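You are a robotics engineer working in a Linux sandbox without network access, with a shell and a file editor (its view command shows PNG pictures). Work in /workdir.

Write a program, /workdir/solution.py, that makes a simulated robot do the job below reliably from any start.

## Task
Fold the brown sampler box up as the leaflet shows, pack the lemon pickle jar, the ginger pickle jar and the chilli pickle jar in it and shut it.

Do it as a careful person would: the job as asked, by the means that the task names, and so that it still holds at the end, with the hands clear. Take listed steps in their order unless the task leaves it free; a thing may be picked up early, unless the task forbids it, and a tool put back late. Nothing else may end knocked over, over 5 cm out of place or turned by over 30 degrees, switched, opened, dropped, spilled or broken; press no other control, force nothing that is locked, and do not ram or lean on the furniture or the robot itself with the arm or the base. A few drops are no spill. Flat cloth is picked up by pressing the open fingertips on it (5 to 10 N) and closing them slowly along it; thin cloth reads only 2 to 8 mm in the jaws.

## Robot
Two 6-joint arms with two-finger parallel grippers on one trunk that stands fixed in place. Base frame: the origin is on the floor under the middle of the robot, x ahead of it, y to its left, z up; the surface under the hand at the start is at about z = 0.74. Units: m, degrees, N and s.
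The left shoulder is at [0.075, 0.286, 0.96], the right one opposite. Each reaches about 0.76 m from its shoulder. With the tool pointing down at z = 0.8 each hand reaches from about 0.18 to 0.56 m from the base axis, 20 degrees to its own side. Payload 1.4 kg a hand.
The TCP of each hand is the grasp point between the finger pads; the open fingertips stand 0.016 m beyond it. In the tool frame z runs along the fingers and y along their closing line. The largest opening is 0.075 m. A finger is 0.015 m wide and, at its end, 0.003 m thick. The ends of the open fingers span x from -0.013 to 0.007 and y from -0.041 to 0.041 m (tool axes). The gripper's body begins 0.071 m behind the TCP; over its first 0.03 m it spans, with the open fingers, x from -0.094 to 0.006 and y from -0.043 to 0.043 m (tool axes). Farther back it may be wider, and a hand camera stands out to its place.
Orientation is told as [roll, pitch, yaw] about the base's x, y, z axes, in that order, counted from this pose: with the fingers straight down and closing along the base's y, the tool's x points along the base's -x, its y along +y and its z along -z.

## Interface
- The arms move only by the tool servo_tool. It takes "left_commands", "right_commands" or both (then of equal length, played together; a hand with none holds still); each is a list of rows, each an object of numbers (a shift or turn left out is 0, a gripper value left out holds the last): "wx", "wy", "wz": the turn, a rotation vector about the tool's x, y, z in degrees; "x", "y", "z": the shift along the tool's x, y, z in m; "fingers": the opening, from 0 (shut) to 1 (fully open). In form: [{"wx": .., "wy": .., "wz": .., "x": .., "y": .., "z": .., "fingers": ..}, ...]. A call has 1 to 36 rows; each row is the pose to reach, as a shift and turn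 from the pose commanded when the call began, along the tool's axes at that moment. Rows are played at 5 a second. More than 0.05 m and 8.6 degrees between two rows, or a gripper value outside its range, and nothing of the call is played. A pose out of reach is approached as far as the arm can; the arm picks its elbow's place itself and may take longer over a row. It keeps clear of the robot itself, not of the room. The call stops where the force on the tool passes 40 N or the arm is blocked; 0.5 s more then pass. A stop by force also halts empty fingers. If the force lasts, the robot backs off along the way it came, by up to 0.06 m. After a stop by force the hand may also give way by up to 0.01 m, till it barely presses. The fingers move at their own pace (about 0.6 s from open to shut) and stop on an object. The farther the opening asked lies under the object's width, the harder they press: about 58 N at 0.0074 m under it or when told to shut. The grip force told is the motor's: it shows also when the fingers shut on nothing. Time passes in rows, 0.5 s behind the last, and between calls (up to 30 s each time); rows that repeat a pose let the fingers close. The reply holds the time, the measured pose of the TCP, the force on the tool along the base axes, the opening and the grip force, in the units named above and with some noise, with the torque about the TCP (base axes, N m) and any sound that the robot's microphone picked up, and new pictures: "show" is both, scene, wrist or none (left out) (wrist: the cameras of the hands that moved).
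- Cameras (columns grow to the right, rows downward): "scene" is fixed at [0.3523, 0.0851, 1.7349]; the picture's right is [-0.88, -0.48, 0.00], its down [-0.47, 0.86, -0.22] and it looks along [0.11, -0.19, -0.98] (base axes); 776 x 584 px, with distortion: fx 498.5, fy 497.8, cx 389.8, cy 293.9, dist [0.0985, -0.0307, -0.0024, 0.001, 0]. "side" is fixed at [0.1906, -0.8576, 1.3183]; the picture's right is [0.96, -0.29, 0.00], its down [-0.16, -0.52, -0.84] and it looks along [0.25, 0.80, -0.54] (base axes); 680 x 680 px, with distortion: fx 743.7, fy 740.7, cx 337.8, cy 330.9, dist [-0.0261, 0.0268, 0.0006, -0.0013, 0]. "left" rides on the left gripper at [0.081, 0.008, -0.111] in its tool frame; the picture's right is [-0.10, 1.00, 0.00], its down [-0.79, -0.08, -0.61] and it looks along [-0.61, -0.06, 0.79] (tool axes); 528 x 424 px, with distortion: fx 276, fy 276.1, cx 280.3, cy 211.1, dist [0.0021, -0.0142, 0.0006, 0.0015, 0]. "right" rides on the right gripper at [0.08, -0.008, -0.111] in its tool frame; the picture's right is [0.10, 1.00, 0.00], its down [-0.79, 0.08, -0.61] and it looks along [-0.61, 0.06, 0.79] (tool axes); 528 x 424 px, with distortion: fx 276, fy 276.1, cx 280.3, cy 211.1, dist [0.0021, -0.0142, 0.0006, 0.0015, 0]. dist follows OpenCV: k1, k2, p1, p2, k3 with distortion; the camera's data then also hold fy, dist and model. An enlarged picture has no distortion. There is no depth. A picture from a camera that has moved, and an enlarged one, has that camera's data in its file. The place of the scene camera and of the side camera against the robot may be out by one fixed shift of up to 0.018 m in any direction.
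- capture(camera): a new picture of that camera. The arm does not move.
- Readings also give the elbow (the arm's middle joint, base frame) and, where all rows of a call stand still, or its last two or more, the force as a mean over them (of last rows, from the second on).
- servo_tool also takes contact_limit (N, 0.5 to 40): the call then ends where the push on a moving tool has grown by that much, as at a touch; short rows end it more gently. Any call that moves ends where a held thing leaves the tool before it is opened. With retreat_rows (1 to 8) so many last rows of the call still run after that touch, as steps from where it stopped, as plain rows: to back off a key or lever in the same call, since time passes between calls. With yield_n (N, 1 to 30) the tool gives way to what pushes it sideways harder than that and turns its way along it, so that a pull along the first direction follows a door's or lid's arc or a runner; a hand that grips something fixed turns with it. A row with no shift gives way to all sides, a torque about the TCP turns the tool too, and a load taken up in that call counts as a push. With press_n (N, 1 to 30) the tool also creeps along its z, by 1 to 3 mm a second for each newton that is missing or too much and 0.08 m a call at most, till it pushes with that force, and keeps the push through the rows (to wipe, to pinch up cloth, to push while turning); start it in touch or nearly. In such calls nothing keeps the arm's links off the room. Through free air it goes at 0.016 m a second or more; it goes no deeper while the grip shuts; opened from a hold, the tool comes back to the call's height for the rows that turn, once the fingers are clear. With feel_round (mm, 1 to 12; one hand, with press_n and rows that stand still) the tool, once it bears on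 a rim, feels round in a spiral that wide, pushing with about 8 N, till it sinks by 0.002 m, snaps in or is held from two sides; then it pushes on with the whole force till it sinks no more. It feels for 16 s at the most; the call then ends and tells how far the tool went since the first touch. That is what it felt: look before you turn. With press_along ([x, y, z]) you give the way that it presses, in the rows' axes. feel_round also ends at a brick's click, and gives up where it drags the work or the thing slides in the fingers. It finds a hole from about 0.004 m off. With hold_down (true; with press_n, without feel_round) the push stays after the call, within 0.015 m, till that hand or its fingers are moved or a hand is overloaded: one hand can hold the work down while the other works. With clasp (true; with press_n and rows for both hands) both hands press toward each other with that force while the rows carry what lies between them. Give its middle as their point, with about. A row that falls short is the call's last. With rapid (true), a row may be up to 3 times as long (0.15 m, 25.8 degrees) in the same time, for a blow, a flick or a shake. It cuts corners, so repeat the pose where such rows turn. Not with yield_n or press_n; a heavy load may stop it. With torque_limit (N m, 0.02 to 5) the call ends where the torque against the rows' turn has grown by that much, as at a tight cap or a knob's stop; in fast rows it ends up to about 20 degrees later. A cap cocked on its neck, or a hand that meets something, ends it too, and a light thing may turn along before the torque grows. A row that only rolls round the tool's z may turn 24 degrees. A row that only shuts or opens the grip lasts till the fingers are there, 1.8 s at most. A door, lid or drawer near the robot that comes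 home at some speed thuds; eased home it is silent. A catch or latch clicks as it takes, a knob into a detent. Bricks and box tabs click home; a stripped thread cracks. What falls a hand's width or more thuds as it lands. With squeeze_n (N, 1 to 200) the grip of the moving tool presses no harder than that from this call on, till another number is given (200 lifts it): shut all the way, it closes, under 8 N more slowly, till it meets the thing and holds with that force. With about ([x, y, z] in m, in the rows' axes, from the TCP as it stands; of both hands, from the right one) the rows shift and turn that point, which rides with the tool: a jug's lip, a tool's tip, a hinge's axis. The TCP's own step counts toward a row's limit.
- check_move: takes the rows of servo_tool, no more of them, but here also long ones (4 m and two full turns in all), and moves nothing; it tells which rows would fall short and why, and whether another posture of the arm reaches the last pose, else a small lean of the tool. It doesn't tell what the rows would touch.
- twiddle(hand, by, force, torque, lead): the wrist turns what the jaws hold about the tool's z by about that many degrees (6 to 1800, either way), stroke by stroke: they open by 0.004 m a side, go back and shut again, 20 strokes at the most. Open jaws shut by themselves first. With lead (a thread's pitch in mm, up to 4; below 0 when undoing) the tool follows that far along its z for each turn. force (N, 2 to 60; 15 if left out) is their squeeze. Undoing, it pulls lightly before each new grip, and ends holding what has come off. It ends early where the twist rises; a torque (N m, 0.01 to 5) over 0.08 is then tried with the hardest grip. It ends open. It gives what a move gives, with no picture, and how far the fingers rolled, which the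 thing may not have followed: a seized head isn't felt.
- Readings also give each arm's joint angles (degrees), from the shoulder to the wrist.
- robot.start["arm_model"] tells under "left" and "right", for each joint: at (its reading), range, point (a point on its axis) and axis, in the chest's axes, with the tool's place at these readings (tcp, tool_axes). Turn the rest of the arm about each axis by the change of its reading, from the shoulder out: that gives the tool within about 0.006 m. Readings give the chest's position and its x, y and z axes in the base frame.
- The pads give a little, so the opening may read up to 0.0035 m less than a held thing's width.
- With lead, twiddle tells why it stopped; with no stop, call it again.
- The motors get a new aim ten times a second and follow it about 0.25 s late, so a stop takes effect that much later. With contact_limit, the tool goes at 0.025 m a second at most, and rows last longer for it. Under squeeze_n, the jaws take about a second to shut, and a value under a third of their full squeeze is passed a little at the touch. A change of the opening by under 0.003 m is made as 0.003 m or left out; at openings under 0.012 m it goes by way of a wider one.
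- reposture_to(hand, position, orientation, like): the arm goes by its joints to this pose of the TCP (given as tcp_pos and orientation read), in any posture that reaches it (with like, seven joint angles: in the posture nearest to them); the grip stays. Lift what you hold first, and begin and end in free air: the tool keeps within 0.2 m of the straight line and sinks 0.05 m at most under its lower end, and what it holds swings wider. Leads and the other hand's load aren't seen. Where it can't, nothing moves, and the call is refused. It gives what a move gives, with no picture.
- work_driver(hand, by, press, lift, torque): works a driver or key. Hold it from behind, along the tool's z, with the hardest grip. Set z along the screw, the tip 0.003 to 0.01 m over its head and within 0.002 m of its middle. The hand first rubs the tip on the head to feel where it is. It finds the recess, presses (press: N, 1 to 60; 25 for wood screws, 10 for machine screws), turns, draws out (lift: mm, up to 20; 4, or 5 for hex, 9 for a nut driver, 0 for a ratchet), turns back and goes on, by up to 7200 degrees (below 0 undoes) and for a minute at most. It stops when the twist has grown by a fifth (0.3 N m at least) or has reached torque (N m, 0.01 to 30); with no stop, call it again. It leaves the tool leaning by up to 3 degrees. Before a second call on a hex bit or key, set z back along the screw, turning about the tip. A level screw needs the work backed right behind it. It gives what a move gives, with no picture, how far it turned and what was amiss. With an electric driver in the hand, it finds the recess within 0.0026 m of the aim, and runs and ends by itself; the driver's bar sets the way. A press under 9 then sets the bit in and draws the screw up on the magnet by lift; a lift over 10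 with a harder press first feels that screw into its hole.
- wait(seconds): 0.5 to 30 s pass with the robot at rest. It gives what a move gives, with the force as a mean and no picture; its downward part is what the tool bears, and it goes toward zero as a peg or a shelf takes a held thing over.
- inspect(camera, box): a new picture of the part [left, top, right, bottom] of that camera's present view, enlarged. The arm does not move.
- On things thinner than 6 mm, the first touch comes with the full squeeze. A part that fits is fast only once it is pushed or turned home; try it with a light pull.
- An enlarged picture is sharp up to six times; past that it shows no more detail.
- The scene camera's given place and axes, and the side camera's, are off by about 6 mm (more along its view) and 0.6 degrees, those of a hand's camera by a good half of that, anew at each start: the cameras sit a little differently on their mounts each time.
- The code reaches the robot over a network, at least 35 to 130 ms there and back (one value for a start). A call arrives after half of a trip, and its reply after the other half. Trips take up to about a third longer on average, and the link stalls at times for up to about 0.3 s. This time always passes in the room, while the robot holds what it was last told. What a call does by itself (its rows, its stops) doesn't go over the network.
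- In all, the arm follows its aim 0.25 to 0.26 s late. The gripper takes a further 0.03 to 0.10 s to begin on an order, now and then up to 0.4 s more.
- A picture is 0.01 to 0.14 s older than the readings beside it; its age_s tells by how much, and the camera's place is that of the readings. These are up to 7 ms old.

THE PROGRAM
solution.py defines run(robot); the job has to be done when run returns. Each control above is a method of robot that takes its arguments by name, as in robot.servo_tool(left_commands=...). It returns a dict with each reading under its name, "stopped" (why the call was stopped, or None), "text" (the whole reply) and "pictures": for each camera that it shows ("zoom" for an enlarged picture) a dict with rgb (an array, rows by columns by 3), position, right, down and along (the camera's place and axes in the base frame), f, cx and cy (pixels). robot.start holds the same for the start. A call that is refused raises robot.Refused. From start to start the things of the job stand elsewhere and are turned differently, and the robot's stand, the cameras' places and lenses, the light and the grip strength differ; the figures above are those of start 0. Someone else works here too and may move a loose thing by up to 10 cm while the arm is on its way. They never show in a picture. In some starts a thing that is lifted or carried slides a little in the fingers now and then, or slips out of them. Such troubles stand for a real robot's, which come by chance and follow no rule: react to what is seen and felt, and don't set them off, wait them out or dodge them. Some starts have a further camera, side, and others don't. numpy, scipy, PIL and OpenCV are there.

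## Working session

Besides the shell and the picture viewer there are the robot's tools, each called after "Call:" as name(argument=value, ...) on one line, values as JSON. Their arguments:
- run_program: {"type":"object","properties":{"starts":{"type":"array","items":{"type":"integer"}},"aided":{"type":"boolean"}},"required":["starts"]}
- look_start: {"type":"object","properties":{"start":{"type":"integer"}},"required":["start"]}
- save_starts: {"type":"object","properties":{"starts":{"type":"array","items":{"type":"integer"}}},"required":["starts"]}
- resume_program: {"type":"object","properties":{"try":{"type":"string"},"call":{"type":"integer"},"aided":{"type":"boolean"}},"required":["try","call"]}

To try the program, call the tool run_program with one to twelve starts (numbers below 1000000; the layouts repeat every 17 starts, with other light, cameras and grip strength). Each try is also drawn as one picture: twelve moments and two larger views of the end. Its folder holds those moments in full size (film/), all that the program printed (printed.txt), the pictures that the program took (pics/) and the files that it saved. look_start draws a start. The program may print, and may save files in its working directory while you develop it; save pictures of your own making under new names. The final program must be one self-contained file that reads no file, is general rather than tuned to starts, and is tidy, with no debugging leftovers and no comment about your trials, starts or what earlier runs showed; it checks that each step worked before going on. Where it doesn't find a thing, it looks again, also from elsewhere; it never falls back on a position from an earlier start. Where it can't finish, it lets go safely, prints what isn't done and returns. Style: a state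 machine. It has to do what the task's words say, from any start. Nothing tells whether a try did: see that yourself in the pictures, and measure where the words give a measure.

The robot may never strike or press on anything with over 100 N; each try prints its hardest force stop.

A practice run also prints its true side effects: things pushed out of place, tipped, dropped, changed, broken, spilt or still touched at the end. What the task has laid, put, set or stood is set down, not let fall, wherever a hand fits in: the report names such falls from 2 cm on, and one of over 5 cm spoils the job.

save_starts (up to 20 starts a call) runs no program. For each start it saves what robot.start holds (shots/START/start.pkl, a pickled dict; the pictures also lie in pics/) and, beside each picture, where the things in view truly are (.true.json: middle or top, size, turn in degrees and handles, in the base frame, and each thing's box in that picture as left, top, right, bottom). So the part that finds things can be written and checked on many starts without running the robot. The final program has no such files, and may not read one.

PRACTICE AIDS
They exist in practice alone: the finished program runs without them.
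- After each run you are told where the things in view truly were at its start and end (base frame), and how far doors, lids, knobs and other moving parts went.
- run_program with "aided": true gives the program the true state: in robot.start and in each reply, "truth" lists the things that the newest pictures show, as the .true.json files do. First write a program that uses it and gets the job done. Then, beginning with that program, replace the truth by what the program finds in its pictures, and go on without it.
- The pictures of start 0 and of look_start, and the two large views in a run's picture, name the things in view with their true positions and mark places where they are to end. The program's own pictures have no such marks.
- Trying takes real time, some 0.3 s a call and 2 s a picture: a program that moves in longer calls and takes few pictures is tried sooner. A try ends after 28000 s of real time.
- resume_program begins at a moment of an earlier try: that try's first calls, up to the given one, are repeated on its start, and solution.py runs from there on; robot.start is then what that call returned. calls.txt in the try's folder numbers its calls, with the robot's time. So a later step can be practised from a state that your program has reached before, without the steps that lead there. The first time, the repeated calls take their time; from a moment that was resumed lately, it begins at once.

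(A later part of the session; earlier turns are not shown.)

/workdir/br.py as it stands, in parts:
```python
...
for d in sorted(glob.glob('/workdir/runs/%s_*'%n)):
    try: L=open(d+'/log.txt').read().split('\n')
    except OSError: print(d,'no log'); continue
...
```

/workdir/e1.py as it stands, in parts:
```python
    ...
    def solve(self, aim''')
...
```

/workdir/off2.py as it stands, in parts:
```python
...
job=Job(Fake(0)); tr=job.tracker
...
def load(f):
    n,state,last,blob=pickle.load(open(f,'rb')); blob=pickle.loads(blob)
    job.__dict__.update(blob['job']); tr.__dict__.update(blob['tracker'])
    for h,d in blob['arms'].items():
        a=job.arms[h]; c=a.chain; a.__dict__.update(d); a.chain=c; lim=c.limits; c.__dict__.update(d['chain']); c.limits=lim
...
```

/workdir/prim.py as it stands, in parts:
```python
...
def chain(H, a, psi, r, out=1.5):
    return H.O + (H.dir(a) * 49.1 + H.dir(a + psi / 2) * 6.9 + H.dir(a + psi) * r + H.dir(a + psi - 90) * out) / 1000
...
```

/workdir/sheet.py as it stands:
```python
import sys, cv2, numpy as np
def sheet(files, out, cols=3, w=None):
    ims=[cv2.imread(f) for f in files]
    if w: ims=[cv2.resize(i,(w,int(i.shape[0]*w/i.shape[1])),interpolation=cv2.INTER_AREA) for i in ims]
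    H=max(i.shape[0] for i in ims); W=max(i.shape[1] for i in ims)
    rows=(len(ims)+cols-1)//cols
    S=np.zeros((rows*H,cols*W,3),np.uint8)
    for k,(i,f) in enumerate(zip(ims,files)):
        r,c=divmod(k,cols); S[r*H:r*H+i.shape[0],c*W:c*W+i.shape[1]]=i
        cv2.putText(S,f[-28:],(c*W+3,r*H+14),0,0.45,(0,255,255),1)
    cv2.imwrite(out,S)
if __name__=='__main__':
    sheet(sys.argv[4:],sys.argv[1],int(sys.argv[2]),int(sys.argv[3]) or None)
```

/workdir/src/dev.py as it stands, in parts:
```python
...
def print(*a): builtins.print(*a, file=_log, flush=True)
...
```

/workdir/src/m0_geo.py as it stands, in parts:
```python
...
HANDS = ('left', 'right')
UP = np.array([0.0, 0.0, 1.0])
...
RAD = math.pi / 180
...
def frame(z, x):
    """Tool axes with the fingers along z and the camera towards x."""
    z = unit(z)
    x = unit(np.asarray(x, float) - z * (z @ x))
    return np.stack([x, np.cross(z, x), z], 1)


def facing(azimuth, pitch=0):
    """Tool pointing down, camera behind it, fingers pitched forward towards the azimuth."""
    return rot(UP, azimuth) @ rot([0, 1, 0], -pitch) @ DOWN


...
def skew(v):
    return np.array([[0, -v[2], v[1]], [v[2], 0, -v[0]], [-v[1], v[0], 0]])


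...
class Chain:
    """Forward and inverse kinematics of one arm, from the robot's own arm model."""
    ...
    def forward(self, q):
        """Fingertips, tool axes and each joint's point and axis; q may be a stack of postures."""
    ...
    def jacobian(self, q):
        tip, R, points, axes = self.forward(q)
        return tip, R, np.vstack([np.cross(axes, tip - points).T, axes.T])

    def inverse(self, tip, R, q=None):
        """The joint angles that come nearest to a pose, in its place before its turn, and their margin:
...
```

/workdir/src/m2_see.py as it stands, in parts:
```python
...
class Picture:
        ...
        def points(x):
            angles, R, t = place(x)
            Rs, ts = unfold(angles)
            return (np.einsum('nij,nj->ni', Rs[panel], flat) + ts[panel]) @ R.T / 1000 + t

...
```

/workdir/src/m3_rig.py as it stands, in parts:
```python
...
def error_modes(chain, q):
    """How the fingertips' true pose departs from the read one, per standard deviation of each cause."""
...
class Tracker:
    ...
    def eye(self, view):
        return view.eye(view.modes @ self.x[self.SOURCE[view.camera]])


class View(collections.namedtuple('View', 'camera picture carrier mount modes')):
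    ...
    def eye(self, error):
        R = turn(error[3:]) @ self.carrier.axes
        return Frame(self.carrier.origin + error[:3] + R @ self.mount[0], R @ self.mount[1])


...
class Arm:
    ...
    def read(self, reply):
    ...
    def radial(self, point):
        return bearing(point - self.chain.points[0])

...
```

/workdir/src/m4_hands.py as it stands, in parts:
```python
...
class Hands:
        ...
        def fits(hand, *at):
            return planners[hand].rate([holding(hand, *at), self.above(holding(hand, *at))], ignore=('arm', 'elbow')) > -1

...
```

```bash
cd /workdir && cat src/m2_see.py | sed -n 1,215p
```

```text
# ---------------------------------------------------------------- seeing

# The colours of the jars' lids: redness, yellowness and hue, and the least chroma and redness, as in shadow.
LIDS = {'lemon': (0.22, 1.3, 0.75, 30, -0.3), 'ginger': (0.59, 0.82, 0.38, 35, 0.35), 'chilli': (1.05, 0.18, 0.05, 22, 0.45)}
LID_HEIGHT = TABLE + 0.0365
CLEAR_LID = 4
LEAFLET, LEAFLET_LEAN = np.array([428, 303]), 31


class Picture:
    """An undistorted picture with its camera data and the colour features that tell card from the rest."""

    def __init__(self, data):
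        rgb = data['rgb']
        self.f, self.centre = data['f'], np.array([data['cx'], data['cy']])
        if 'dist' in data:
            K = np.array([[self.f, 0, data['cx']], [0, data.get('fy', self.f), data['cy']], [0, 0, 1]])
            plain = K.copy()
            plain[1, 1] = self.f
            rgb = cv2.undistort(np.maximum(rgb, 1), K, np.array(data['dist'], float), None, plain)
        self.rgb = rgb
        self.position = np.array(data['position'], float)
        u, _, v = np.linalg.svd(np.stack([data['right'], data['down'], data['along']], 1))
        self.axes = u @ v
        r, g, b = np.log(cv2.GaussianBlur(rgb.astype(np.float32), (0, 0), 0.7) + 6).transpose(2, 0, 1)
        self.warmth, self.redness, self.light = g - b + 0.3 * (r - g), r - g, (r + g) / 2
        self.hidden = cv2.dilate((rgb.max(2) == 0).astype(np.float32), np.ones((5, 5)))

    def pixels(self, X):
        return X[..., :2] / np.maximum(X[..., 2:], 1e-3) * self.f + self.centre

    def hide(self, corners, margin):
        """Leaves out the part of the picture that a convex body covers; its corners are in the camera's axes."""
        a, b = corners[corners[:, 2] > 0.02][:, None], corners[corners[:, 2] <= 0.02][None]
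        if len(a):
            cut = a + (b - a) * (a[..., 2:] - 0.02) / (a[..., 2:] - b[..., 2:])
            uv = self.pixels(np.vstack([a[:, 0], cut.reshape(-1, 3)]))
            hull = cv2.convexHull(np.round(np.clip(uv, -9000, 9000)).astype(np.int32))
            cv2.fillConvexPoly(self.hidden, hull, 1)
            cv2.polylines(self.hidden, [hull], True, 1, 2 * margin + 1)

    def hide_balls(self, centres, radii):
        for X, r in zip(centres, radii):
            if X[2] > r:
                size = r * self.f * np.linalg.norm(X) / X[2] ** 2
                cv2.circle(self.hidden, tuple(np.round(self.pixels(X)).astype(int).tolist()), int(size) + 1, 1, -1)

    def lid_colour(self, jar):
        """How like the colour of this jar's lid each pixel is. Gloss pales a lid, but leaves its hue."""
        redness, yellowness, true_hue, chroma, palest = LIDS[jar]
        r, g, b = cv2.GaussianBlur(self.rgb.astype(np.float32), (0, 0), 0.7).transpose(2, 0, 1)
        hue = (g - b) / np.maximum(r - b, 1)
        away = np.hypot(self.redness - redness, self.warmth - 0.3 * self.redness - yellowness)
        like = ramp(away, 0.55, 0.35) * ramp(r - b, chroma, 1.33 * chroma) * ramp(np.abs(hue - true_hue), 0.19, 0.14) * (self.redness > palest)
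        like *= ramp(self.light - cv2.dilate(self.light * (like > 0.5), np.ones((31, 31))), -0.65, -0.45)
        share = cv2.blur(like, (51, 51)) + 1e-4
        lid_hue, lid_chroma, lid_light = (cv2.blur(layer * like, (51, 51)) / share for layer in (hue, r - b, self.light))
        gloss = ramp(np.abs(hue - lid_hue), 0.14, 0.09) * ramp((r - b) / (lid_chroma + 1), 0.35, 0.5) * ramp(self.light - lid_light, 0, 0.1)
        return np.maximum(like, gloss * ramp(share, 0.01, 0.03))

    def sample(self, layer, uv, outside=0):
        uv = uv.astype(np.float32)
        return cv2.remap(layer, uv[..., 0], uv[..., 1], cv2.INTER_LINEAR, None, cv2.BORDER_CONSTANT, outside)

    def cuts(self, uv, normal, reach):
        """Warmth, light and cover along the normals through these points."""
        grid = uv[:, None] + np.arange(-reach - 4, reach + 5)[None, :, None] * normal[:, None]
        along = (normal[:, ::-1] * [1, -1])[:, None]
        warmth, light = (np.mean([self.sample(layer, grid + k * along) for k in (-3, -1.5, 0, 1.5, 3)], 0)
                         for layer in (self.warmth, self.light))
        return warmth, light, np.maximum(self.sample(self.hidden, grid + 2 * along, 1), self.sample(self.hidden, grid - 2 * along, 1))


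def at(cut, k):
    return cut[:, 4 + k:cut.shape[1] - 4 + k]


def drop(cut):
    return (at(cut, -1) + at(cut, -2) - at(cut, 1) - at(cut, 2)) / 2


def ramp(x, low, high):
    return np.clip((x - low) / (high - low), 0, 1)


def thinned(strength):
    peak = cv2.dilate(strength.astype(np.float32), np.ones((1, 5)))
    return strength ** 4 / np.maximum(peak, 1e-3) ** 3 / np.maximum(peak, 1) / 2


def card_edges(picture, uv, normal, tags, reach):
    """How much each offset along the normals looks like an edge of card, and which points are in sight."""
    warmth, light, hidden = picture.cuts(uv, normal, reach)
    inside = warmth[:, :reach + 2][hidden[:, :reach + 2] < 0.1]
    warmth = warmth - (np.percentile(inside, 65) if len(inside) else 0)
    card = ramp(np.abs(at(warmth, -3) + at(warmth, -4)) / 2, 0.2, 0.11)
    rim = np.maximum(drop(warmth) - 0.03, 0) / 0.1 + ramp(drop(light), 0.15, 0.6) * 0.6
    rim *= 0.3 + 0.7 * np.maximum(ramp(np.minimum(at(warmth, 3), at(warmth, 4)), -0.06, -0.14), ramp(at(light, -3) - at(light, 3), 0.5, 0.8))
    shade = np.abs(drop(light) - (at(light, -4) - at(light, -2) + at(light, 2) - at(light, 4)) * 0.4)
    seen = np.maximum(at(hidden, -3), at(hidden, 3)) < 0.1
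    return thinned(np.where(tags[:, 1:], np.maximum(shade - 0.03, 0) / 0.15, rim) * card * seen), seen[:, reach]


def align(edges, A, start, scatter, weight):
    """The whitened state z that best lays the points on their edges, when they move by A @ z pixels."""
    reach = edges.shape[1] // 2
    t, rows = np.arange(-reach, reach + 1), np.arange(len(A))
    Z = np.vstack([start, start + np.random.default_rng(0).normal(size=(1500, len(start))) * scatter])

    def blurred(table, sigma):
        return table @ np.exp(-0.5 * ((t[:, None] - t[None]) / sigma) ** 2)

    def look_up(table, Z):
        k = np.clip((Z - start) @ A.T + reach, 0, 2 * reach - 1e-3)
        i = k.astype(int)
        return table[rows, i] * (1 - k + i) + table[rows, i + 1] * (k - i)

    def cost(mass, Z):
        return 0.5 * (Z ** 2).sum(1) - 2 * np.log(1 + np.minimum(look_up(mass, Z), 1.5) / 0.25) @ weight

    sigmas = [s for s in (7, 5, 3.5, 2.5) if s < reach / 3] + [1.8, 1.3, 1.3]
    for keep, sigma in zip([40, 40, 20, 20, 10, 10, 10], sigmas):
        mass, moment = blurred(edges, sigma), blurred(edges * t, sigma)
        Z = Z[np.argsort(cost(mass, Z))[:keep if scatter else 1]]
        for _ in range(3):
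            m = look_up(mass, Z)
            w = 4 * weight * m / (m + 0.25) / sigma ** 2
            target = look_up(moment, Z) / (m + 1e-6) + A @ start
            H = (A.T * w[:, None]) @ A + np.eye(len(start))
            Z = np.linalg.solve(H, ((w * target) @ A)[..., None])[..., 0]
    best = np.argmin(cost(mass, Z))
    return Z[best], H[best], np.minimum(look_up(mass, Z)[best] * 1.5, 1)


def fit_outline(picture, x0, P, outline, score, guess=None):
    """Updates the state (x0, P) so that a model's outline lies on the picture's edges.

    outline(x) gives a function from the state to points in the camera's axes, the ways along and
    across the edge at each point, their weights and their tags; score rates offsets across the edges."""
    values, vectors = np.linalg.eigh(P)
    L = vectors[:, values > 1e-13] * np.sqrt(values[values > 1e-13])
    z = np.zeros(L.shape[1]) if guess is None else np.linalg.lstsq(L, guess - x0, rcond=None)[0]
    for limit, scatter in ((48, 1.0), (20, 0.3), (7, 0.0)):
        x = x0 + L @ z
        points, along, across, weight, tags = outline(x)
        X = points(x)
        uv = picture.pixels(X)
        keep = (X[:, 2] > 0.03) & (uv > 0).all(1) & (uv < picture.rgb.shape[1::-1]).all(1)
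        if keep.sum() < 12:
            return None
        uv, tags = uv[keep], tags[keep]
        along, across = (picture.pixels(X + d / 1000)[keep] - uv for d in (along, across))
        normal = unit(along)[:, ::-1] * [1, -1]
        normal *= np.sign((normal * across).sum(1) + 1e-9)[:, None]
        moved = np.array([picture.pixels(points(x + d)[keep]) - uv for d in np.eye(len(x)) * 1e-5])
        A = (moved * normal).sum(2).T / 1e-5 @ L
        reach = int(np.clip(3 * np.percentile(np.linalg.norm(A, axis=1), 95) + 4, 7, limit))
        edges, seen = score(picture, uv, normal, tags, reach)
        weight = weight[keep] * np.minimum(1, np.linalg.norm(along, axis=1) * 0.8)
        z, H, support = align(edges, A, z, scatter, weight)
    return dict(x=x0 + L @ z, P=L @ np.linalg.inv(H) @ L.T, surprise=z @ z,
                tags=tags[seen], support=support[seen], weight=weight[seen], uv=uv[seen])


def hand_pieces(opening):
    """Corners of the two fingers and the body, in the tool's axes, from the point between the fingertips."""
    finger = np.array([(7, 0, 1), (-14, 0, 1), (7, 4, 1), (7, 25, -58), (7, 27, -78), (7, 0, -88), (-84, 0, -78), (-84, 14, -88)])
    finger = finger + [0, opening / 2, 0]
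    body = np.array(list(itertools.product((-94, 14), (-60, 60), (-80, -200))))
    return finger / 1000, finger * [1, -1, 1] / 1000, body / 1000


def finger_outline():
    """Points on the outline of the open fingers as their own camera sees it, with the ways along and across."""
    corners = np.array([(5, 58, -51), (5, 51.6, -36), (5, 45.8, -21), (7, 40.5, 0),
                        (7, 39.2, 0), (-14.4, 39.2, -3), (-24.3, 39.2, -16), (-38.1, 39.2, -38)])
    ways = [(0, 1, 0)] * 3 + [(0, 0, 1)] + [(0, -1, 0)] * 3
    rows = np.array([(a + (b - a) * (k + 0.5) / n, unit(b - a), way)
                     for a, b, n, way in zip(corners, corners[1:], (5, 5, 7, 1, 0, 6, 6), ways) for k in range(n)])
    return np.vstack([rows, rows * [1, -1, 1]]).transpose(1, 0, 2)


def finger_edges(picture, uv, normal, tags, reach):
    light = picture.cuts(uv, normal, reach)[1]
    return thinned(np.maximum(-drop(light) - 0.05, 0) / 0.25 * ramp(at(light, -3), 4.5, 4.1)), np.ones(len(uv), bool)


def fit_mount(picture, position, axes):
    """The camera's true place and axes on its hand, from where its picture shows the open fingers."""
    X, along, across = finger_outline()

    def outline(_):
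        return (lambda x: (X / 1000 - position - x[:3]) @ turn(x[3:]) @ axes,
                along @ axes, across @ axes, np.full(len(X), 0.5), np.arange(len(X)))

    fit = fit_outline(picture, np.zeros(6), np.diag([0.003] * 3 + [0.3 * RAD] * 3) ** 2, outline, finger_edges)
    return position + fit['x'][:3], turn(fit['x'][3:]) @ axes, fit['support'].mean()


def box_outline(edges, place):
    """The outline function of the box, where place(x) gives its crease angles and its pose in the camera."""
    def outline(x):
        angles, R, t = place(x)
        panel, flat, along, across, backed = edges.visible(angles, -R.T @ t * 1000)

        def points(x):
            angles, R, t = place(x)
            Rs, ts = unfold(angles)
            return (np.einsum('nij,nj->ni', Rs[panel], flat) + ts[panel]) @ R.T / 1000 + t

        return points, along @ R.T, across @ R.T, np.where(backed, 0.08, 0.2), np.stack([panel, backed], 1)
    return outline


def lid_rim(*heights):
```

```bash
cd /workdir && python3 sheet.py v/a.png 3 480 runs/117_start186/a00{1,2,3}.png runs/117_start186/a01{0,1,3}.png && cat src/m0_geo.py | sed -n 95,185p
```

```text
    def crease(self, point, outward, camera):
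        return Crease(self.point(point), self.axes @ np.array([outward, camera, UP], float).T)


def way(angle):
    """Direction of a panel that is folded up by this angle, in the axes of its crease."""
    c, s = cs(angle)
    return np.array([c, 0, s])


class Crease(Frame):
    """Axes at a crease: outward, along it towards the hand's camera, and towards the inside face."""

    def jaws(self, tip, angle, opening, pitch=0, force=None, at=None):
        """The jaws parallel to a panel at this angle, pitched over towards the camera."""
        c, s = cs(pitch)
        return self.aim(tip, -way(angle) * c - ALONG * s, ALONG, opening, force, at)

    def astride(self, angle, opening, radius, pitch=0, force=None):
        return self.jaws(way(angle) * radius, angle, opening, pitch, force)

    def finger(self, tip, angle, gap, opening=None, pitch=0, force=None):
        """The same, told by the tip of the finger on the inside (gap > 0) or on the outside (gap < 0)."""
        opening = abs(gap) if opening is None else opening
        return self.jaws(tip + way(angle - 90) * gap / 2, angle, opening, pitch, force, tip)


def lying(x, y, heading):
    """The frame of the box when it lies at this place."""
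    return Frame([x, y, TABLE], rot(UP, heading))


class Chain:
    """Forward and inverse kinematics of one arm, from the robot's own arm model."""
    JOINTS = [0, 1, 3, 4, 5, 6]
    ELBOW_STRAIGHT, ELBOW_EASY = 17, 33

    def __init__(self, model, chest):
        self.zero = np.array(model['at'])[self.JOINTS] * RAD
        self.limits = (np.array(model['range'])[self.JOINTS] + (1, -1)) * RAD
        self.limits[2, 0] = self.ELBOW_STRAIGHT * RAD
        self.points = np.array(model['point'])[self.JOINTS] + chest
        self.axes = unit(np.array(model['axis'])[self.JOINTS])
        self.skews = np.array([skew(axis) for axis in self.axes])
        u, _, v = np.linalg.svd(np.array(model['tool_axes']).T)
        self.tool = u @ v
        self.tip = np.array(model['tcp']) + chest + self.tool[:, 2] * TIP

    def forward(self, q):
        """Fingertips, tool axes and each joint's point and axis; q may be a stack of postures."""
        d = (q - self.zero)[..., None, None]
        turns = np.eye(3) + np.sin(d) * self.skews + (1 - np.cos(d)) * (self.skews @ self.skews)
        R, t, points, axes = np.eye(3) + 0 * d[..., 0, :, :], 0, [], []
        for i in range(6):
            points.append(R @ self.points[i] + t)
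            axes.append(R @ self.axes[i])
            R = R @ turns[..., i, :, :]
            t = points[-1] - R @ self.points[i]
        return R @ self.tip + t, R @ self.tool, np.stack(points, -2), np.stack(axes, -2)

    def jacobian(self, q):
        tip, R, points, axes = self.forward(q)
        return tip, R, np.vstack([np.cross(axes, tip - points).T, axes.T])

    def inverse(self, tip, R, q=None):
        """The joint angles that come nearest to a pose, in its place before its turn, and their margin:
        the least distance to a limit in degrees or, below zero, the miss in units of 2 mm and 5 degrees."""
        if q is None:
            azimuth, found = bearing(tip - R[:, 2] * 0.17 - self.points[0]) * RAD * np.sign(self.axes[0][2]), []
            for roll in (0, -1.3, 1.3):
                found.append(self.inverse(tip, R, [azimuth, 0.6, 1.7, 0.5, 1.57, roll]))
                if found[-1][1] > -1:
                    break
            return max(found, key=lambda solution: solution[1])
        low, high = self.limits.T
        q = np.clip(q, low, high)
        for per_radian in (100, 1 / (5 * RAD)):
            weights = np.repeat([500, per_radian], 3)
            for _ in range(15):
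                reached, axes, J = self.jacobian(q)
                error, J = np.r_[tip - reached, rotvec(R @ axes.T)] * weights, J * weights[:, None]
                if np.linalg.norm(error) < 0.05:
                    return q, np.minimum(q - low, high - q).min() / RAD
                for _ in range(3):
                    dq = np.linalg.solve(J.T @ J + 10 * np.eye(6), J.T @ error)
                    J[:, (q <= low) & (dq < 0) | (q >= high) & (dq > 0)] = 0
                if np.abs(dq).max() < 1e-4:
                    break
                q = np.clip(q + dq * min(1, 0.4 / np.abs(dq).max()), low, high)
        return q, -np.linalg.norm(error)
```

View /workdir/v/a.png

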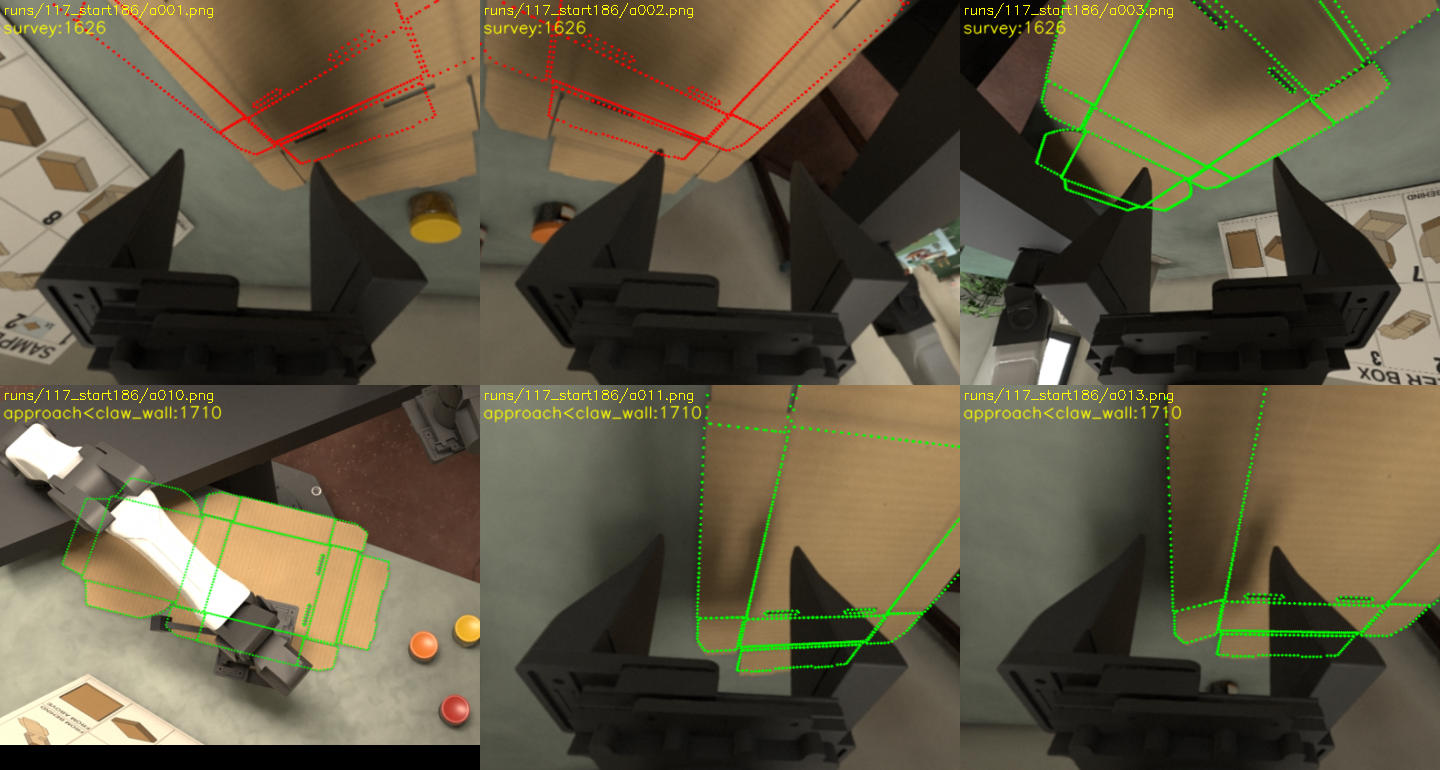

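```bash
cd /workdir && cat > t64.py <<'E'
from off2 import *
import os
np.set_printoptions(precision=1,suppress=True,linewidth=200)
rows={}
for d in sorted(glob.glob('runs/1[01]*_start*')):
    s=sorted(glob.glob(d+'/snap*.pkl'))
    if len(s)>12 and os.path.exists(d+'/snap000.pkl'):
        try: load(s[-1])
        except Exception as e: continue
        if len(tr.x)!=86: continue
        st=int(d.split('start')[1]); rows[st]=tr.x.copy()
for st in sorted(rows,key=lambda s:(s%17,s)):
    x=rows[st]; out='%3d L%-2d'%(st,st%17)
    for h,y in (('left',.1),('right',-.15)):
        a=job.arms[h]; e=x[tr.SOURCE[h]][:21]; p=np.array([.4,y,.8])
        q=a.chain.inverse(p,facing(a.radial(p),0))[0]; M=error_modes(a.chain,q)[:,:21]; E=M@e
        out+=' | %s sh%s j%s tip%s rot%s'%(h[0],(e[:3]*6.3).round().astype(int),e[6:9]*1.9,(E[:3]*1000).round().astype(int),E[3:]/RAD)
    print(out)
pickle.dump(rows,open('v/rows.pkl','wb'))
E
python3 t64.py; sed -n 1,80p t9.py | cut -c1-220
```

```text
102 L0  | l sh[-4  7  4] j[-1.8 -1.1  1. ] tip[5 3 2] rot[-1.2 -1.4  1.4] | r sh[ 9 10  0] j[1.7 0.9 1. ] tip[5 4 1] rot[-1.4  1.3 -1.2]
119 L0  | l sh[ 1  4 -1] j[-2.  -0.7  1.8] tip[ 7 -7  1] rot[-1.4 -1.9  1.4] | r sh[11  0 -2] j[1.6 0.3 0.7] tip[ 6 -6  2] rot[-0.8  1.1 -1.3]
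153 L0  | l sh[1 3 1] j[-1.7 -0.9  1.3] tip[ 6 -5  1] rot[-1.3 -1.5  1.1] | r sh[12  0 -2] j[1.7 0.2 1.3] tip[ 7 -5  1] rot[-1.2  0.8 -1.5]
103 L1  | l sh[9 4 4] j[ 1.9 -1.3 -0.3] tip[ 4 12  3] rot[0.9 2.1 0.6] | r sh[4 6 2] j[0.3 0.3 1. ] tip[4 5 3] rot[-0.4 -0.1 -1. ]
120 L1  | l sh[ 1  5 -2] j[ 2.2 -1.3  0.1] tip[-5 13  3] rot[0.8 2.  0.9] | r sh[0 5 3] j[0.3 0.2 1.6] tip[-3  6  3] rot[-0.5 -0.2 -1.3]
171 L1  | l sh[ 8 -1 -2] j[ 2.2 -1.4 -0.1] tip[0 3 2] rot[0.2 1.9 0.1] | r sh[ 2 -6  1] j[0.3 0.4 1.5] tip[ 1 -4  2] rot[-0.4 -0.4 -1.1]
104 L2  | l sh[-12   1   0] j[-1.9 -1.  -0.3] tip[-5 -6  1] rot[-1.8 -1.5 -0.4] | r sh[4 3 1] j[ 2.3  1.  -2.9] tip[-3 -7  2] rot[-2.2  1.5  3. ]
121 L2  | l sh[-7  4  1] j[-2.  -1.2 -0.2] tip[-4 -7  2] rot[-1.6 -1.5 -1.1] | r sh[0 6 0] j[ 1.9  1.1 -2.7] tip[-4 -7  1] rot[-2.2  0.9  2.2]
155 L2  | l sh[ 1  9 -4] j[-1.6 -1.1 -0.2] tip[ 4  1 -1] rot[-1.9 -1.1 -0.6] | r sh[10  9  0] j[ 2.   1.  -2.7] tip[ 6 -1  2] rot[-2.   0.7  2.7]
105 L3  | l sh[-8  8  2] j[-3.7 -1.6 -1.7] tip[ 5 -4  1] rot[-3.1 -2.8 -2.1] | r sh[-5  2  2] j[-2.1 -0.9  0.4] tip[5 6 1] rot[ 1.8 -2.2 -1. ]
122 L3  | l sh[-4 11 -2] j[-2.7 -1.7 -1.8] tip[6 1 1] rot[-2.9 -2.3 -2. ] | r sh[-1  2  0] j[-1.8 -1.3  0.5] tip[ 5 11  1] rot[ 1.8 -1.5 -0.4]
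156 L3  | l sh[-6 -1 -3] j[-3.3 -1.9 -1.8] tip[  5 -13   0] rot[-3.1 -2.5 -2.2] | r sh[-4 -6  1] j[-1.8 -1.   0.6] tip[ 5 -2  1] rot[ 1.5 -2.1 -1.1]
123 L4  | l sh[ 4 -2 -2] j[-0.7 -1.4 -1.4] tip[ 6 -5  2] rot[-1.1 -0.2 -1.2] | r sh[4 0 2] j[-0.9  1.8 -0.5] tip[ 9 -2  3] rot[-1.6 -2.1  0.8]
107 L5  | l sh[-9  7 -1] j[ 2.  -0.5 -1.1] tip[-16  10  -1] rot[ 0.7  2.2 -1.2] | r sh[-1  3  1] j[ 4.3 -0.   1.1] tip[-17  -3   3] rot[-1.9  3.7 -1.5]
124 L5  | l sh[ 0  4 -3] j[ 2.2 -1.1 -0.9] tip[-9  5  1] rot[ 0.4  2.2 -1. ] | r sh[5 0 0] j[ 3.7 -0.3  1.7] tip[-11  -8   1] rot[-1.6  3.3 -1.9]
175 L5  | l sh[ 4  4 -5] j[ 2.5 -1.3 -1. ] tip[-6  5  1] rot[ 0.3  2.  -1.4] | r sh[6 4 0] j[ 4.  -0.4  1.4] tip[-9 -7  0] rot[-1.7  3.4 -2.1]
108 L6  | l sh[-13   8   5] j[-5.1 -0.6  0.2] tip[10 -3  3] rot[-2.9 -5.   0.4] | r sh[ 2 10  6] j[-1.6  2.1  3.5] tip[11 12  3] rot[-1.2 -2.2 -3.3]
142 L6  | l sh[-3  6  0] j[-4.9 -0.1 -0.1] tip[14 -9  0] rot[-2.7 -4.8 -0.7] | r sh[3 6 2] j[-1.7  2.4  4.3] tip[14  4  1] rot[-1.6 -3.2 -4.6]
109 L7  | l sh[ 1  5 -1] j[ 0.4 -1.9  1.3] tip[-2  3  0] rot[-0.9  0.8  1.5] | r sh[2 0 4] j[ 0.9 -0.5  4.4] tip[-1  0  1] rot[-0.1  0.8 -5.1]
126 L7  | l sh[2 1 0] j[ 0.8 -1.8  1.9] tip[-4 -2  4] rot[-0.5  0.9  1.7] | r sh[ 1 -4  3] j[ 1.  -0.4  4.9] tip[-4 -5  3] rot[-0.4  0.6 -5.4]
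144 L8  | l sh[-1  5 -1] j[-1.8 -1.8  3.9] tip[ 1 -7  1] rot[-2.3 -0.8  3.8] | r sh[ 7  2 -1] j[ 1.3  0.  -1.1] tip[ 3 -7  2] rot[-0.5  0.2  0.5]
178 L8  | l sh[-5  7 -2] j[-1.7 -1.8  4.2] tip[-2 -6  0] rot[-2.3 -0.9  4. ] | r sh[ 2  4 -1] j[ 1.3  0.1 -1.3] tip[-1 -5  1] rot[-0.7  0.6  0.8]
145 L9  | l sh[ 6 12 -6] j[ 2.  -3.3  1.6] tip[-6 10 -1] rot[-1.6  3.   1.8] | r sh[ 1  8 -1] j[ 1.9 -0.1  0.2] tip[-5  1  1] rot[-0.6  1.4 -0.8]
112 L10 | l sh[-6  4  2] j[-2.4  1.4 -3.6] tip[ 3 -2  1] rot[ 0.3 -3.4 -5.1] | r sh[-4 11  2] j[0.5 1.8 2.6] tip[-4  4  2] rot[-1.8 -0.6 -3.2]
146 L10 | l sh[-2 -3  0] j[-2.2  1.9 -3.7] tip[ 8 -6  1] rot[ 0.5 -3.  -4.5] | r sh[ 8  2 -1] j[0.6 2.  2.8] tip[ 7 -1  0] rot[-1.8 -0.7 -2.8]
163 L10 | l sh[-7 -7  3] j[-2.4  1.8 -3.5] tip[  3 -11   2] rot[ 0.4 -3.1 -4.7] | r sh[1 0 2] j[0.6 1.9 2.4] tip[ 0 -5  1] rot[-1.9 -0.4 -2.6]
180 L10 | l sh[-3 -9 -3] j[-1.9  1.8 -4.2] tip[  7 -11   1] rot[ 0.3 -3.1 -5. ] | r sh[ 5 -3 -1] j[0.7 1.8 2.5] tip[ 5 -7  0] rot[-1.7 -0.6 -2.4]
147 L11 | l sh[ 8  5 -3] j[ 4.  -0.8 -0.7] tip[-6 16  1] rot[ 2.   3.4 -0.5] | r sh[1 4 1] j[1.4 0.2 2.4] tip[-5  4  1] rot[-0.9  0.7 -2.4]
148 L12 | l sh[ 9  5 -2] j[ 1.4  1.8 -0.4] tip[ 8 12  1] rot[ 2.4 -0.2 -0.5] | r sh[3 3 0] j[-1.  -1.3  0.4] tip[ 7 11  2] rot[ 1.8 -1.2 -0.3]
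182 L12 | l sh[ 7  2 -2] j[ 1.5  1.6 -0.7] tip[3 9 2] rot[ 2.4  0.4 -0.9] | r sh[-1  2  3] j[-1.3 -1.5  0.6] tip[3 8 2] rot[ 1.8 -1.1 -0.9]
149 L13 | l sh[ 7  5 -8] j[ 3.2 -1.   0.6] tip[-8 10 -2] rot[0.6 2.5 0.8] | r sh[ 0  1 -2] j[1.4 2.  1.6] tip[-6 -2  1] rot[-2.3  0.  -0.8]
183 L13 | l sh[ 4 -3 -5] j[ 3.7 -1.8 -0.1] tip[-5  8  2] rot[0.6 3.2 1. ] | r sh[-1  3 -1] j[1.4 1.9 1.4] tip[-5 -1  1] rot[-2.1 -0.3 -1.1]
150 L14 | l sh[19  5 -4] j[ 2.9 -0.6  1.1] tip[11 13  2] rot[0.9 2.2 1.8] | r sh[11  6 -2] j[-0.2 -1.2 -2.5] tip[12  7  1] rot[ 0.6 -0.5  2.6]
168 L15 | l sh[-3  8 -4] j[-0.6 -1.4  1.1] tip[-2  3  0] rot[-1.3 -0.8  1.2] | r sh[6 9 2] j[ 1.5  1.9 -0.5] tip[0 0 1] rot[-2.3  0.5  0.9]
169 L16 | l sh[ 6 -9  5] j[ 1.8  0.3 -2.3] tip[ 0 -2  4] rot[ 2.   1.5 -2.6] | r sh[ 30 -10   0] j[ 9.5 -3.2 -2.3] tip[ -9 -29   6] rot[-1.6 10.2  1.1]
186 L16 | l sh[-1  6 -2] j[ 2.4  0.3 -2.7] tip[-7 15  4] rot[ 1.8  1.3 -2.8] | r sh[27  4 -2] j[ 9.5 -2.8 -1.6] tip[-14 -10   5] rot[-1.4 10.   1.2]
import pickle
from scipy.optimize import minimize
exec(''.join(open('src/'+f).read() for f in ('m0_geo.py',)))
np.set_printoptions(precision=2,suppress=True,linewidth=200)
F=pickle.load(open('v/fits.pkl','rb'))
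def sk(v): return np.array([[0,-v[2],v[1]],[v[2],0,-v[0]],[-v[1],v[0],0]])
sets=[]
names=['toolT','toolR','j123','j456','baseT','baseR','wristT','wristR','sag123','sag456','sin','play123','play456','nT','nR','gpT','gpR','armR','armT']
for i in (2,3,9,12):
  for h in HANDS:
    D=[f for f in F if f[0]==i and f[1]==h]; K=Chain(D[0][4][h],np.array([0,0,.96])); B=[];Y=[];C=[];Js=[];Q=[]
    for k,(_,_,last,r,_) in enumerate(D):
        q=np.array(last[h+'_joint angles'])[Chain.JOINTS]*RAD; p,R,J=K.jacobian(q); _,_,pts,axs=K.forward(q); Z=np.zeros((3,3))
        com=p+R@[0,0,-.1]; g=np.array([a@np.cross(com-o,[0,0,-9.81]) for a,o in zip(axs,pts)])
        Rw=frame(axs[4],axs[3]); Rw2=frame(axs[5],axs[4]); Ra=frame(axs[2],pts[3]-pts[2])
        rotat=lambda o,Rr: np.vstack([-sk(p-o)@Rr,Rr])*RAD
        B.append([np.vstack([R,Z])*.001,np.vstack([Z,R])*RAD,J[:,:3]*RAD,J[:,3:]*RAD,np.vstack([np.eye(3),Z])*.001,rotat(pts[0],np.eye(3)),np.vstack([Rw2,Z])*.001,rotat(pts[4],Rw2),J[:,:3]*g[:3]*RAD*.1,J[:,3:]*g[3:]*RAD,
        P0=np.diag([.007]*3+[2.5*RAD]*3)**2; I=np.linalg.inv(r['P'])-np.linalg.inv(P0)+np.eye(6)*1e-3; Cv=np.linalg.inv(I)
        Y.append(Cv@np.linalg.inv(r['P'])@r['x']); C.append(Cv); Js.append(J); Q.append(q)
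        if i in(2,9) and h=='right' and 7<=k<=11: print(r['x'][:3]*1000,r['x'][3:]/RAD)
    from scipy.linalg import block_diag as bd
    Ks=[(lambda M:M@M.T)(np.vstack([b[j] for b in B])) for j in range(13)]; Q=np.array(Q); G=np.exp(-.5*(((Q[:,None]-Q[None])/.7)**2).sum(2))
    Ks=Ks[:11]+[bd(*[J[:,:3]@J[:,:3].T*RAD**2 for J in Js]),bd(*[J[:,3:]@J[:,3:].T*RAD**2 for J in Js]),np.kron(np.eye(len(Y)),np.diag([1e-6]*3+[0]*3)),np.kron(np.eye(len(Y)),np.diag([0]*3+[RAD**2]*3)),np.kron(G,np.diag(
    sets.append((np.concatenate(Y),bd(*C),np.array(Ks)))
def nll(s,act):
    v=np.zeros(len(names)); v[act]=np.exp(2*s); t=0;g=np.zeros(len(act))
    for y,C,Ks in sets:
        Kk=C+np.tensordot(v,Ks,1); Ki=np.linalg.inv(Kk); a=Ki@y; t+=.5*y@a+.5*np.linalg.slogdet(Kk)[1]; M=Ki-np.outer(a,a); g+=np.array([(M*Ks[j]).sum()*v[j] for j in act])
    return t,g
for sel in (['toolT','toolR','play123','play456','nT','nR'],['j123','j456','play123','play456','nT','nR'],['toolT','toolR','j123','j456','play123','play456','nT','nR'],names):
    act=[names.index(n) for n in sel]; r=minimize(nll,np.zeros(len(act))-.5,args=(act,),jac=True,method='L-BFGS-B',bounds=[(-5,3)]*len(act))
    v=np.zeros(len(names)); v[act]=np.exp(2*r.x); E=[]
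    for y,C,Ks in sets:
        Ki=np.linalg.inv(C+np.tensordot(v,Ks,1)); a=Ki@y
        for k in range(0,len(y),6):
            if np.sqrt(np.diag(C)[k:k+3].sum())<.002: E.append(np.linalg.solve(Ki[k:k+6,k:k+6],a[k:k+6]))
    E=np.array(E); print(round(r.fun),{n:round(float(np.exp(s)),2) for n,s in zip(sel,r.x) if s>-3.5},'loo',E[:,:3].std(0)*1000,E[:,3:].std(0)/RAD,len(E))
```

```bash
cd /workdir && cat > t65.py <<'E'
from off2 import *
import os,re
np.set_printoptions(precision=1,suppress=True,linewidth=200)
rows={}
for d in sorted(glob.glob('runs/1[01]*_start*')):
    s=sorted(glob.glob(d+'/snap*.pkl'))
    if len(s)>12 and os.path.exists(d+'/snap000.pkl'):
        n,state,last,blob=pickle.load(open(s[-1],'rb')); x=pickle.loads(blob)['tracker']['x']
        E=np.array([list(map(float,m)) for m in re.findall(r'err\((\S+) (\S+) (\S+)\)',open(d+'/log.txt').read())])
        if len(x)!=86 or not len(E): continue
        n0=pickle.load(open(s[0],'rb'))[2]
        rows[int(d.split('start')[1])]=x,np.median(E[-3:],0),{h:np.array(n0[h+'_joint angles'])[Chain.JOINTS]*RAD for h in HANDS}
def errs(fq):
    out=[]
    for st,(x,E,q0) in rows.items():
        for h in HANDS:
            a=job.arms[h]; e=x[tr.SOURCE[h]][:21]; q=fq(h,q0[h]); M=error_modes(a.chain,q)[:,:21]
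            tip=a.chain.forward(q)[0]; g=np.r_[E[:2],0]+np.cross(UP*E[2]*RAD,(tip-[.4,-.03,0])*1000)
            out.append(np.r_[st%17,h=='left',(M@e)[:3]*1000-g,(M[:3,6:9]@e[6:9])*1000])
    return np.array(out)
def rep(name,fq):
    o=errs(fq); k=np.linalg.lstsq(o[:,5:7].reshape(-1,1),o[:,2:4].ravel(),rcond=None)[0]
    print(name,'mean',o[:,2:5].mean(0),'std',o[:,2:5].std(0),'wrist part std',o[:,5:8].std(0),'slope %.2f'%k[0]); return o
o=rep('start',lambda h,q:q)
for x in (.3,.4,.5):
  for y in (.0,.15,.3):
    Q={h:job.arms[h].chain.inverse(p:=np.array([x,y*(1 if h=='left' else -1),.78]),facing(0,0))[0] for h in HANDS}
    rep('%.2f %.2f'%(x,y),lambda h,q:Q[h])
Q={h:job.arms[h].chain.inverse(p:=np.array([.4,-.05,.78]),facing(job.arms[h].radial(p),0))[0] for h in HANDS}
o=rep('work',lambda h,q:Q[h])
print(o[np.lexsort((o[:,1],o[:,0]))][::3].round())
E
python3 t65.py
```

```text
start mean [-0.1 -2.3  0.9] std [2.7 8.  1.4] wrist part std [9.9 7.4 1.7] slope 0.30
0.30 0.00 mean [ 1.3 -2.3  0.3] std [3.2 9.7 1.3] wrist part std [9.1 8.4 1.7] slope 0.36
0.30 0.15 mean [ 0.9 -1.6  1.2] std [2.5 6.4 1.4] wrist part std [10.9  6.1  1.9] slope 0.19
0.30 0.30 mean [ 0.8 -0.2  1.6] std [3.1 2.3 1.8] wrist part std [11.7  4.7  2. ] slope 0.08
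0.40 0.00 mean [ 1.  -1.5  0.8] std [2.4 8.5 1.4] wrist part std [10.   7.3  1.8] slope 0.25
0.40 0.15 mean [ 0.7 -0.8  1.6] std [2.3 5.5 1.4] wrist part std [11.3  5.4  2. ] slope 0.13
0.40 0.30 mean [0.7 0.3 2.1] std [3.1 2.2 1.8] wrist part std [11.7  4.7  2. ] slope 0.07
0.50 0.00 mean [ 0.5 -0.7  0.8] std [1.9 7.8 2.5] wrist part std [10.7  6.6  0.6] slope 0.20
0.50 0.15 mean [ 0.6 -0.1  1.9] std [2.3 5.  1.5] wrist part std [11.5  5.   2. ] slope 0.10
0.50 0.30 mean [0.6 0.8 2.4] std [3.1 2.4 1.9] wrist part std [11.7  4.7  2. ] slope 0.05
work mean [ 1.  -1.4  0.8] std [2.9 8.8 1.3] wrist part std [9.7 7.5 2. ] slope 0.27
[[  0.   0.  -2.  -3.   1.  -5.  -6.   1.]
 [  0.   1.  -5.  -4.   0.   3.  -9.  -1.]
 [  1.   0.  -1.  -2.   3.  -1.  -1.   0.]
 [  1.   1.   1.   8.  -0.  -9.   3.   1.]
 [  2.   0.   4.  -9.   1.  -5. -10.   2.]
 [  2.   1.  -2.  -8.   1.   4.  -8.  -1.]
 [  3.   0.  -1.   5.   1.   5.   8.  -2.]
 [  3.   1.  -5.  -9.   1.   9. -15.  -3.]
 [  4.   0.   4.   4.   2.   7.  -2.  -1.]
 [  5.   0.   3. -12.  -0. -15.  -8.   3.]
 [  5.   1.   4.   7.   1.  -9.   5.   2.]
 [  6.   0.  -0.   5.   1.   9.   1.  -1.]
 [  7.   0.   2.   2.   1.  -6.   2.   1.]
 [  7.   1.  -1.   6.   2.  -8.  -2.   1.]
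 [  8.   1.  -6.  -4.   0.  -1. -12.  -1.]
 [  9.   1.   1.  12.  -2. -15.  -2.   1.]
 [ 10.   0.   1.   1.   1.   0.  -5.   0.]
 [ 10.   1.   1.  -8.   2.  13.  -1.  -2.]
 [ 11.   0.   2.  -2.  -0.  -6.  -3.   1.]
 [ 12.   0.  -1.   4.   1.   2.   8.  -1.]
 [ 13.   0.   2.  -5.   1.  -2.  -8.   1.]
 [ 13.   1.   8.  12.   0. -16.   8.   3.]
 [ 15.   0.   2.  -4.   0.  -2.  -9.   1.]
 [ 16.   0.   1. -32.   5. -39. -19.   7.]]
```

```bash
cd /workdir && cat > t66.py <<'E'
exec(open('t65.py').read().split("o=rep('start'")[0])
print({h:job.arms[h].chain.points[0] for h in HANDS}, job.arms['left'].chain.zero/RAD)
res=[]
for x in (.25,.3,.35,.4,.5):
 for z in (.78,.86,.95,1.05):
  for dy in (-.04,0,.04):
   for pitch in (-15,0,15,30):
    Q={h:job.arms[h].chain.inverse(p:=np.array([x,(.286+dy)*(1 if h=='left' else -1),z]),facing(0,pitch))[0] for h in HANDS}
    o=errs(lambda h,q:Q[h]); s=o[:,2:5].std(0); res.append((np.linalg.norm(s),x,z,dy,pitch,s,o[:,2:5].mean(0),Q['left']/RAD))
for r in sorted(res,key=lambda r:r[0])[:8]: print('%.2f'%r[0],*r[1:])
E
python3 t66.py; sed -n 13,17p t9.py | cut -c200-600
```

```text
{'left': array([0.1, 0.3, 0.9]), 'right': array([ 0.1, -0.3,  0.9])} [42.8 14.7 82.6 82.7 90.2 42.7]
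4.21 0.4 0.86 0 0 [3.  2.3 1.8] [0.1 0.2 2. ] [ 2.1 28.  93.6 58.5 90.   2.1]
4.22 0.35 0.86 0 0 [3.1 2.3 1.8] [ 0.1 -0.   1.7] [  2.4  17.7 108.2  54.1  90.    2.4]
4.22 0.35 0.78 0 0 [3.  2.4 1.8] [ 0.7 -0.1  1.9] [  2.4  26.7 116.3  37.   90.    2.4]
4.22 0.4 0.78 0 0 [3.  2.4 1.8] [0.6 0.2 2.1] [  2.1  35.5 101.6  42.9  90.    2.1]
4.27 0.3 0.78 0 0 [3.  2.4 1.8] [ 0.8 -0.4  1.6] [  2.8  18.1 129.5  32.4  90.    2.8]
4.27 0.4 0.78 0.04 0 [3.2 2.1 1.9] [0.7 0.5 2.1] [ -3.9  35.6 101.4  43.   90.   -3.9]
4.27 0.3 0.86 0 0 [3.1 2.4 1.8] [ 0.2 -0.3  1.5] [  2.8   7.6 120.9  51.5  90.    2.8]
4.28 0.4 0.95 0 0 [3.1 2.3 1.7] [-0.3  0.3  1.9] [ 2.1 25.1 77.1 77.8 90.   2.1]




.1,J[:,3:]*g[3:]*RAD,np.hstack([J*np.sin(q),J*np.cos(q)])*RAD,rotat(pts[3],Ra),np.vstack([Ra,Z])*.001])
```

```bash
cd /workdir && ls -la v/fits.pkl && cat > t67.py <<'E'
import pickle
from scipy.optimize import minimize
from scipy.linalg import block_diag as bd
exec(''.join(open('src/'+f).read() for f in ('m0_geo.py',)))
np.set_printoptions(precision=2,suppress=True,linewidth=200)
F=pickle.load(open('v/fits.pkl','rb'))
names=['baseT','baseR','j123','j456','wristT','toolR','toolT','sag123','sag456','c123','c456','cbaseR','csag456','gpT','gpR']
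def modes(K,q):
    p,R,J=K.jacobian(q); _,_,pts,axs=K.forward(q); Z=np.zeros((3,3)); J=J*RAD
    g=np.cross(axs,p-R[:,2]*.12-pts)[:,2]*9.81
    return dict(baseT=np.vstack([np.eye(3),Z])*.001,baseR=np.vstack([-skew(p-pts[0]),np.eye(3)])*RAD,j123=J[:,:3],j456=J[:,3:],wristT=np.vstack([frame(axs[5],axs[4]),Z])*.001,
      toolR=np.vstack([Z,R])*RAD,toolT=np.vstack([R,Z])*.001,sag123=J[:,:3]*g[:3],sag456=J[:,3:]*g[3:])
sets=[]
for i in (2,3,9,12):
  for h in HANDS:
    D=[f for f in F if f[0]==i and f[1]==h]; K=Chain(D[0][4][h],np.array([0,0,.96])); B=[];Y=[];C=[];Q=[]
    m0=modes(K,K.inverse(np.array([.4,K.points[0][1],.86]),facing(0,0))[0]); keep=np.array([1,1,1,0,0,0])[:,None]
    for k,(_,_,last,r,_) in enumerate(D):
        q=np.array(last[h+'_joint angles'])[Chain.JOINTS]*RAD; m=modes(K,q)
        for a,b in (('c123','j123'),('c456','j456'),('cbaseR','baseR'),('csag456','sag456')): m[a]=m[b]-m0[b]*keep
        B.append(m)
        P0=np.diag([.007]*3+[2.5*RAD]*3)**2; I=np.linalg.inv(r['P'])-np.linalg.inv(P0)+np.eye(6)*1e-3; Cv=np.linalg.inv(I)
        Y.append(Cv@np.linalg.inv(r['P'])@r['x']); C.append(Cv); Q.append(q)
    Q=np.array(Q); G=np.exp(-(((Q[:,None]-Q[None]))**2).sum(2))
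    Ks=[(lambda M:M@M.T)(np.vstack([b[n] for b in B])) for n in names[:-2]]+[np.kron(G,np.diag([1e-6]*3+[0]*3)),np.kron(G,np.diag([0]*3+[RAD**2]*3))]
    sets.append((np.concatenate(Y),bd(*C),np.array(Ks)))
def nll(s,act):
    v=np.zeros(len(names)); v[act]=np.exp(2*s); t=0;g=np.zeros(len(act))
    for y,C,Ks in sets:
        Kk=C+np.tensordot(v,Ks,1); Ki=np.linalg.inv(Kk); a=Ki@y; t+=.5*y@a+.5*np.linalg.slogdet(Kk)[1]; M=Ki-np.outer(a,a); g+=np.array([(M*Ks[j]).sum()*v[j] for j in act])
    return t,g
for sel in (['baseT','baseR','j456','wristT','toolR','sag123','sag456','gpT','gpR'],['baseT','baseR','c456','wristT','toolR','sag123','sag456','gpT','gpR'],['baseT','cbaseR','c456','wristT','toolR','sag123','sag456','gpT','gpR'],['baseT','c123','c456','wristT','toolR','sag123','sag456','gpT','gpR'],names):
    act=[names.index(n) for n in sel]; r=minimize(nll,np.zeros(len(act))-.5,args=(act,),jac=True,method='L-BFGS-B',bounds=[(-5,3)]*len(act))
    v=np.zeros(len(names)); v[act]=np.exp(2*r.x); E=[]
    for y,C,Ks in sets:
        Ki=np.linalg.inv(C+np.tensordot(v,Ks,1)); a=Ki@y
        for k in range(0,len(y),6):
            if np.sqrt(np.diag(C)[k:k+3].sum())<.002: E.append(np.linalg.solve(Ki[k:k+6,k:k+6],a[k:k+6]))
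    E=np.array(E); print(round(r.fun),{n:round(float(np.exp(s)),2) for n,s in zip(sel,r.x) if s>-3.5},'loo',E[:,:3].std(0)*1000,E[:,3:].std(0)/RAD,len(E))
E
time python3 t67.py
```

```text
-rw-r--r-- 1 agent agent 2684366 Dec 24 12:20 v/fits.pkl
-5442 {'baseT': 3.53, 'baseR': 0.57, 'j456': 1.75, 'wristT': 1.93, 'toolR': 0.11, 'sag123': 0.14, 'sag456': 1.05, 'gpT': 10.09, 'gpR': 0.53} loo [3.92 1.82 3.06] [0.4  0.43 0.21] 88
-5450 {'baseR': 0.49, 'c456': 1.86, 'wristT': 1.15, 'toolR': 0.19, 'sag123': 0.04, 'sag456': 1.1, 'gpT': 9.71, 'gpR': 0.55} loo [3.49 1.89 2.89] [0.41 0.44 0.21] 88
-5454 {'cbaseR': 0.63, 'c456': 1.91, 'wristT': 0.17, 'toolR': 0.07, 'sag456': 1.04, 'gpT': 9.67, 'gpR': 0.54} loo [3.57 1.95 2.93] [0.4  0.43 0.22] 88
-5454 {'baseT': 0.09, 'c123': 0.77, 'c456': 1.93, 'wristT': 0.12, 'sag123': 0.03, 'sag456': 1.07, 'gpT': 9.75, 'gpR': 0.54} loo [3.6  1.97 2.84] [0.4  0.44 0.21] 88
-5455 {'baseT': 0.1, 'j456': 0.03, 'wristT': 0.13, 'toolT': 0.13, 'sag456': 1.04, 'c123': 0.64, 'c456': 1.93, 'cbaseR': 0.41, 'gpT': 9.71, 'gpR': 0.54} loo [3.6  1.97 2.9 ] [0.4  0.43 0.21] 88
real	0m12.932s
user	0m24.996s
sys	0m0.100s
```

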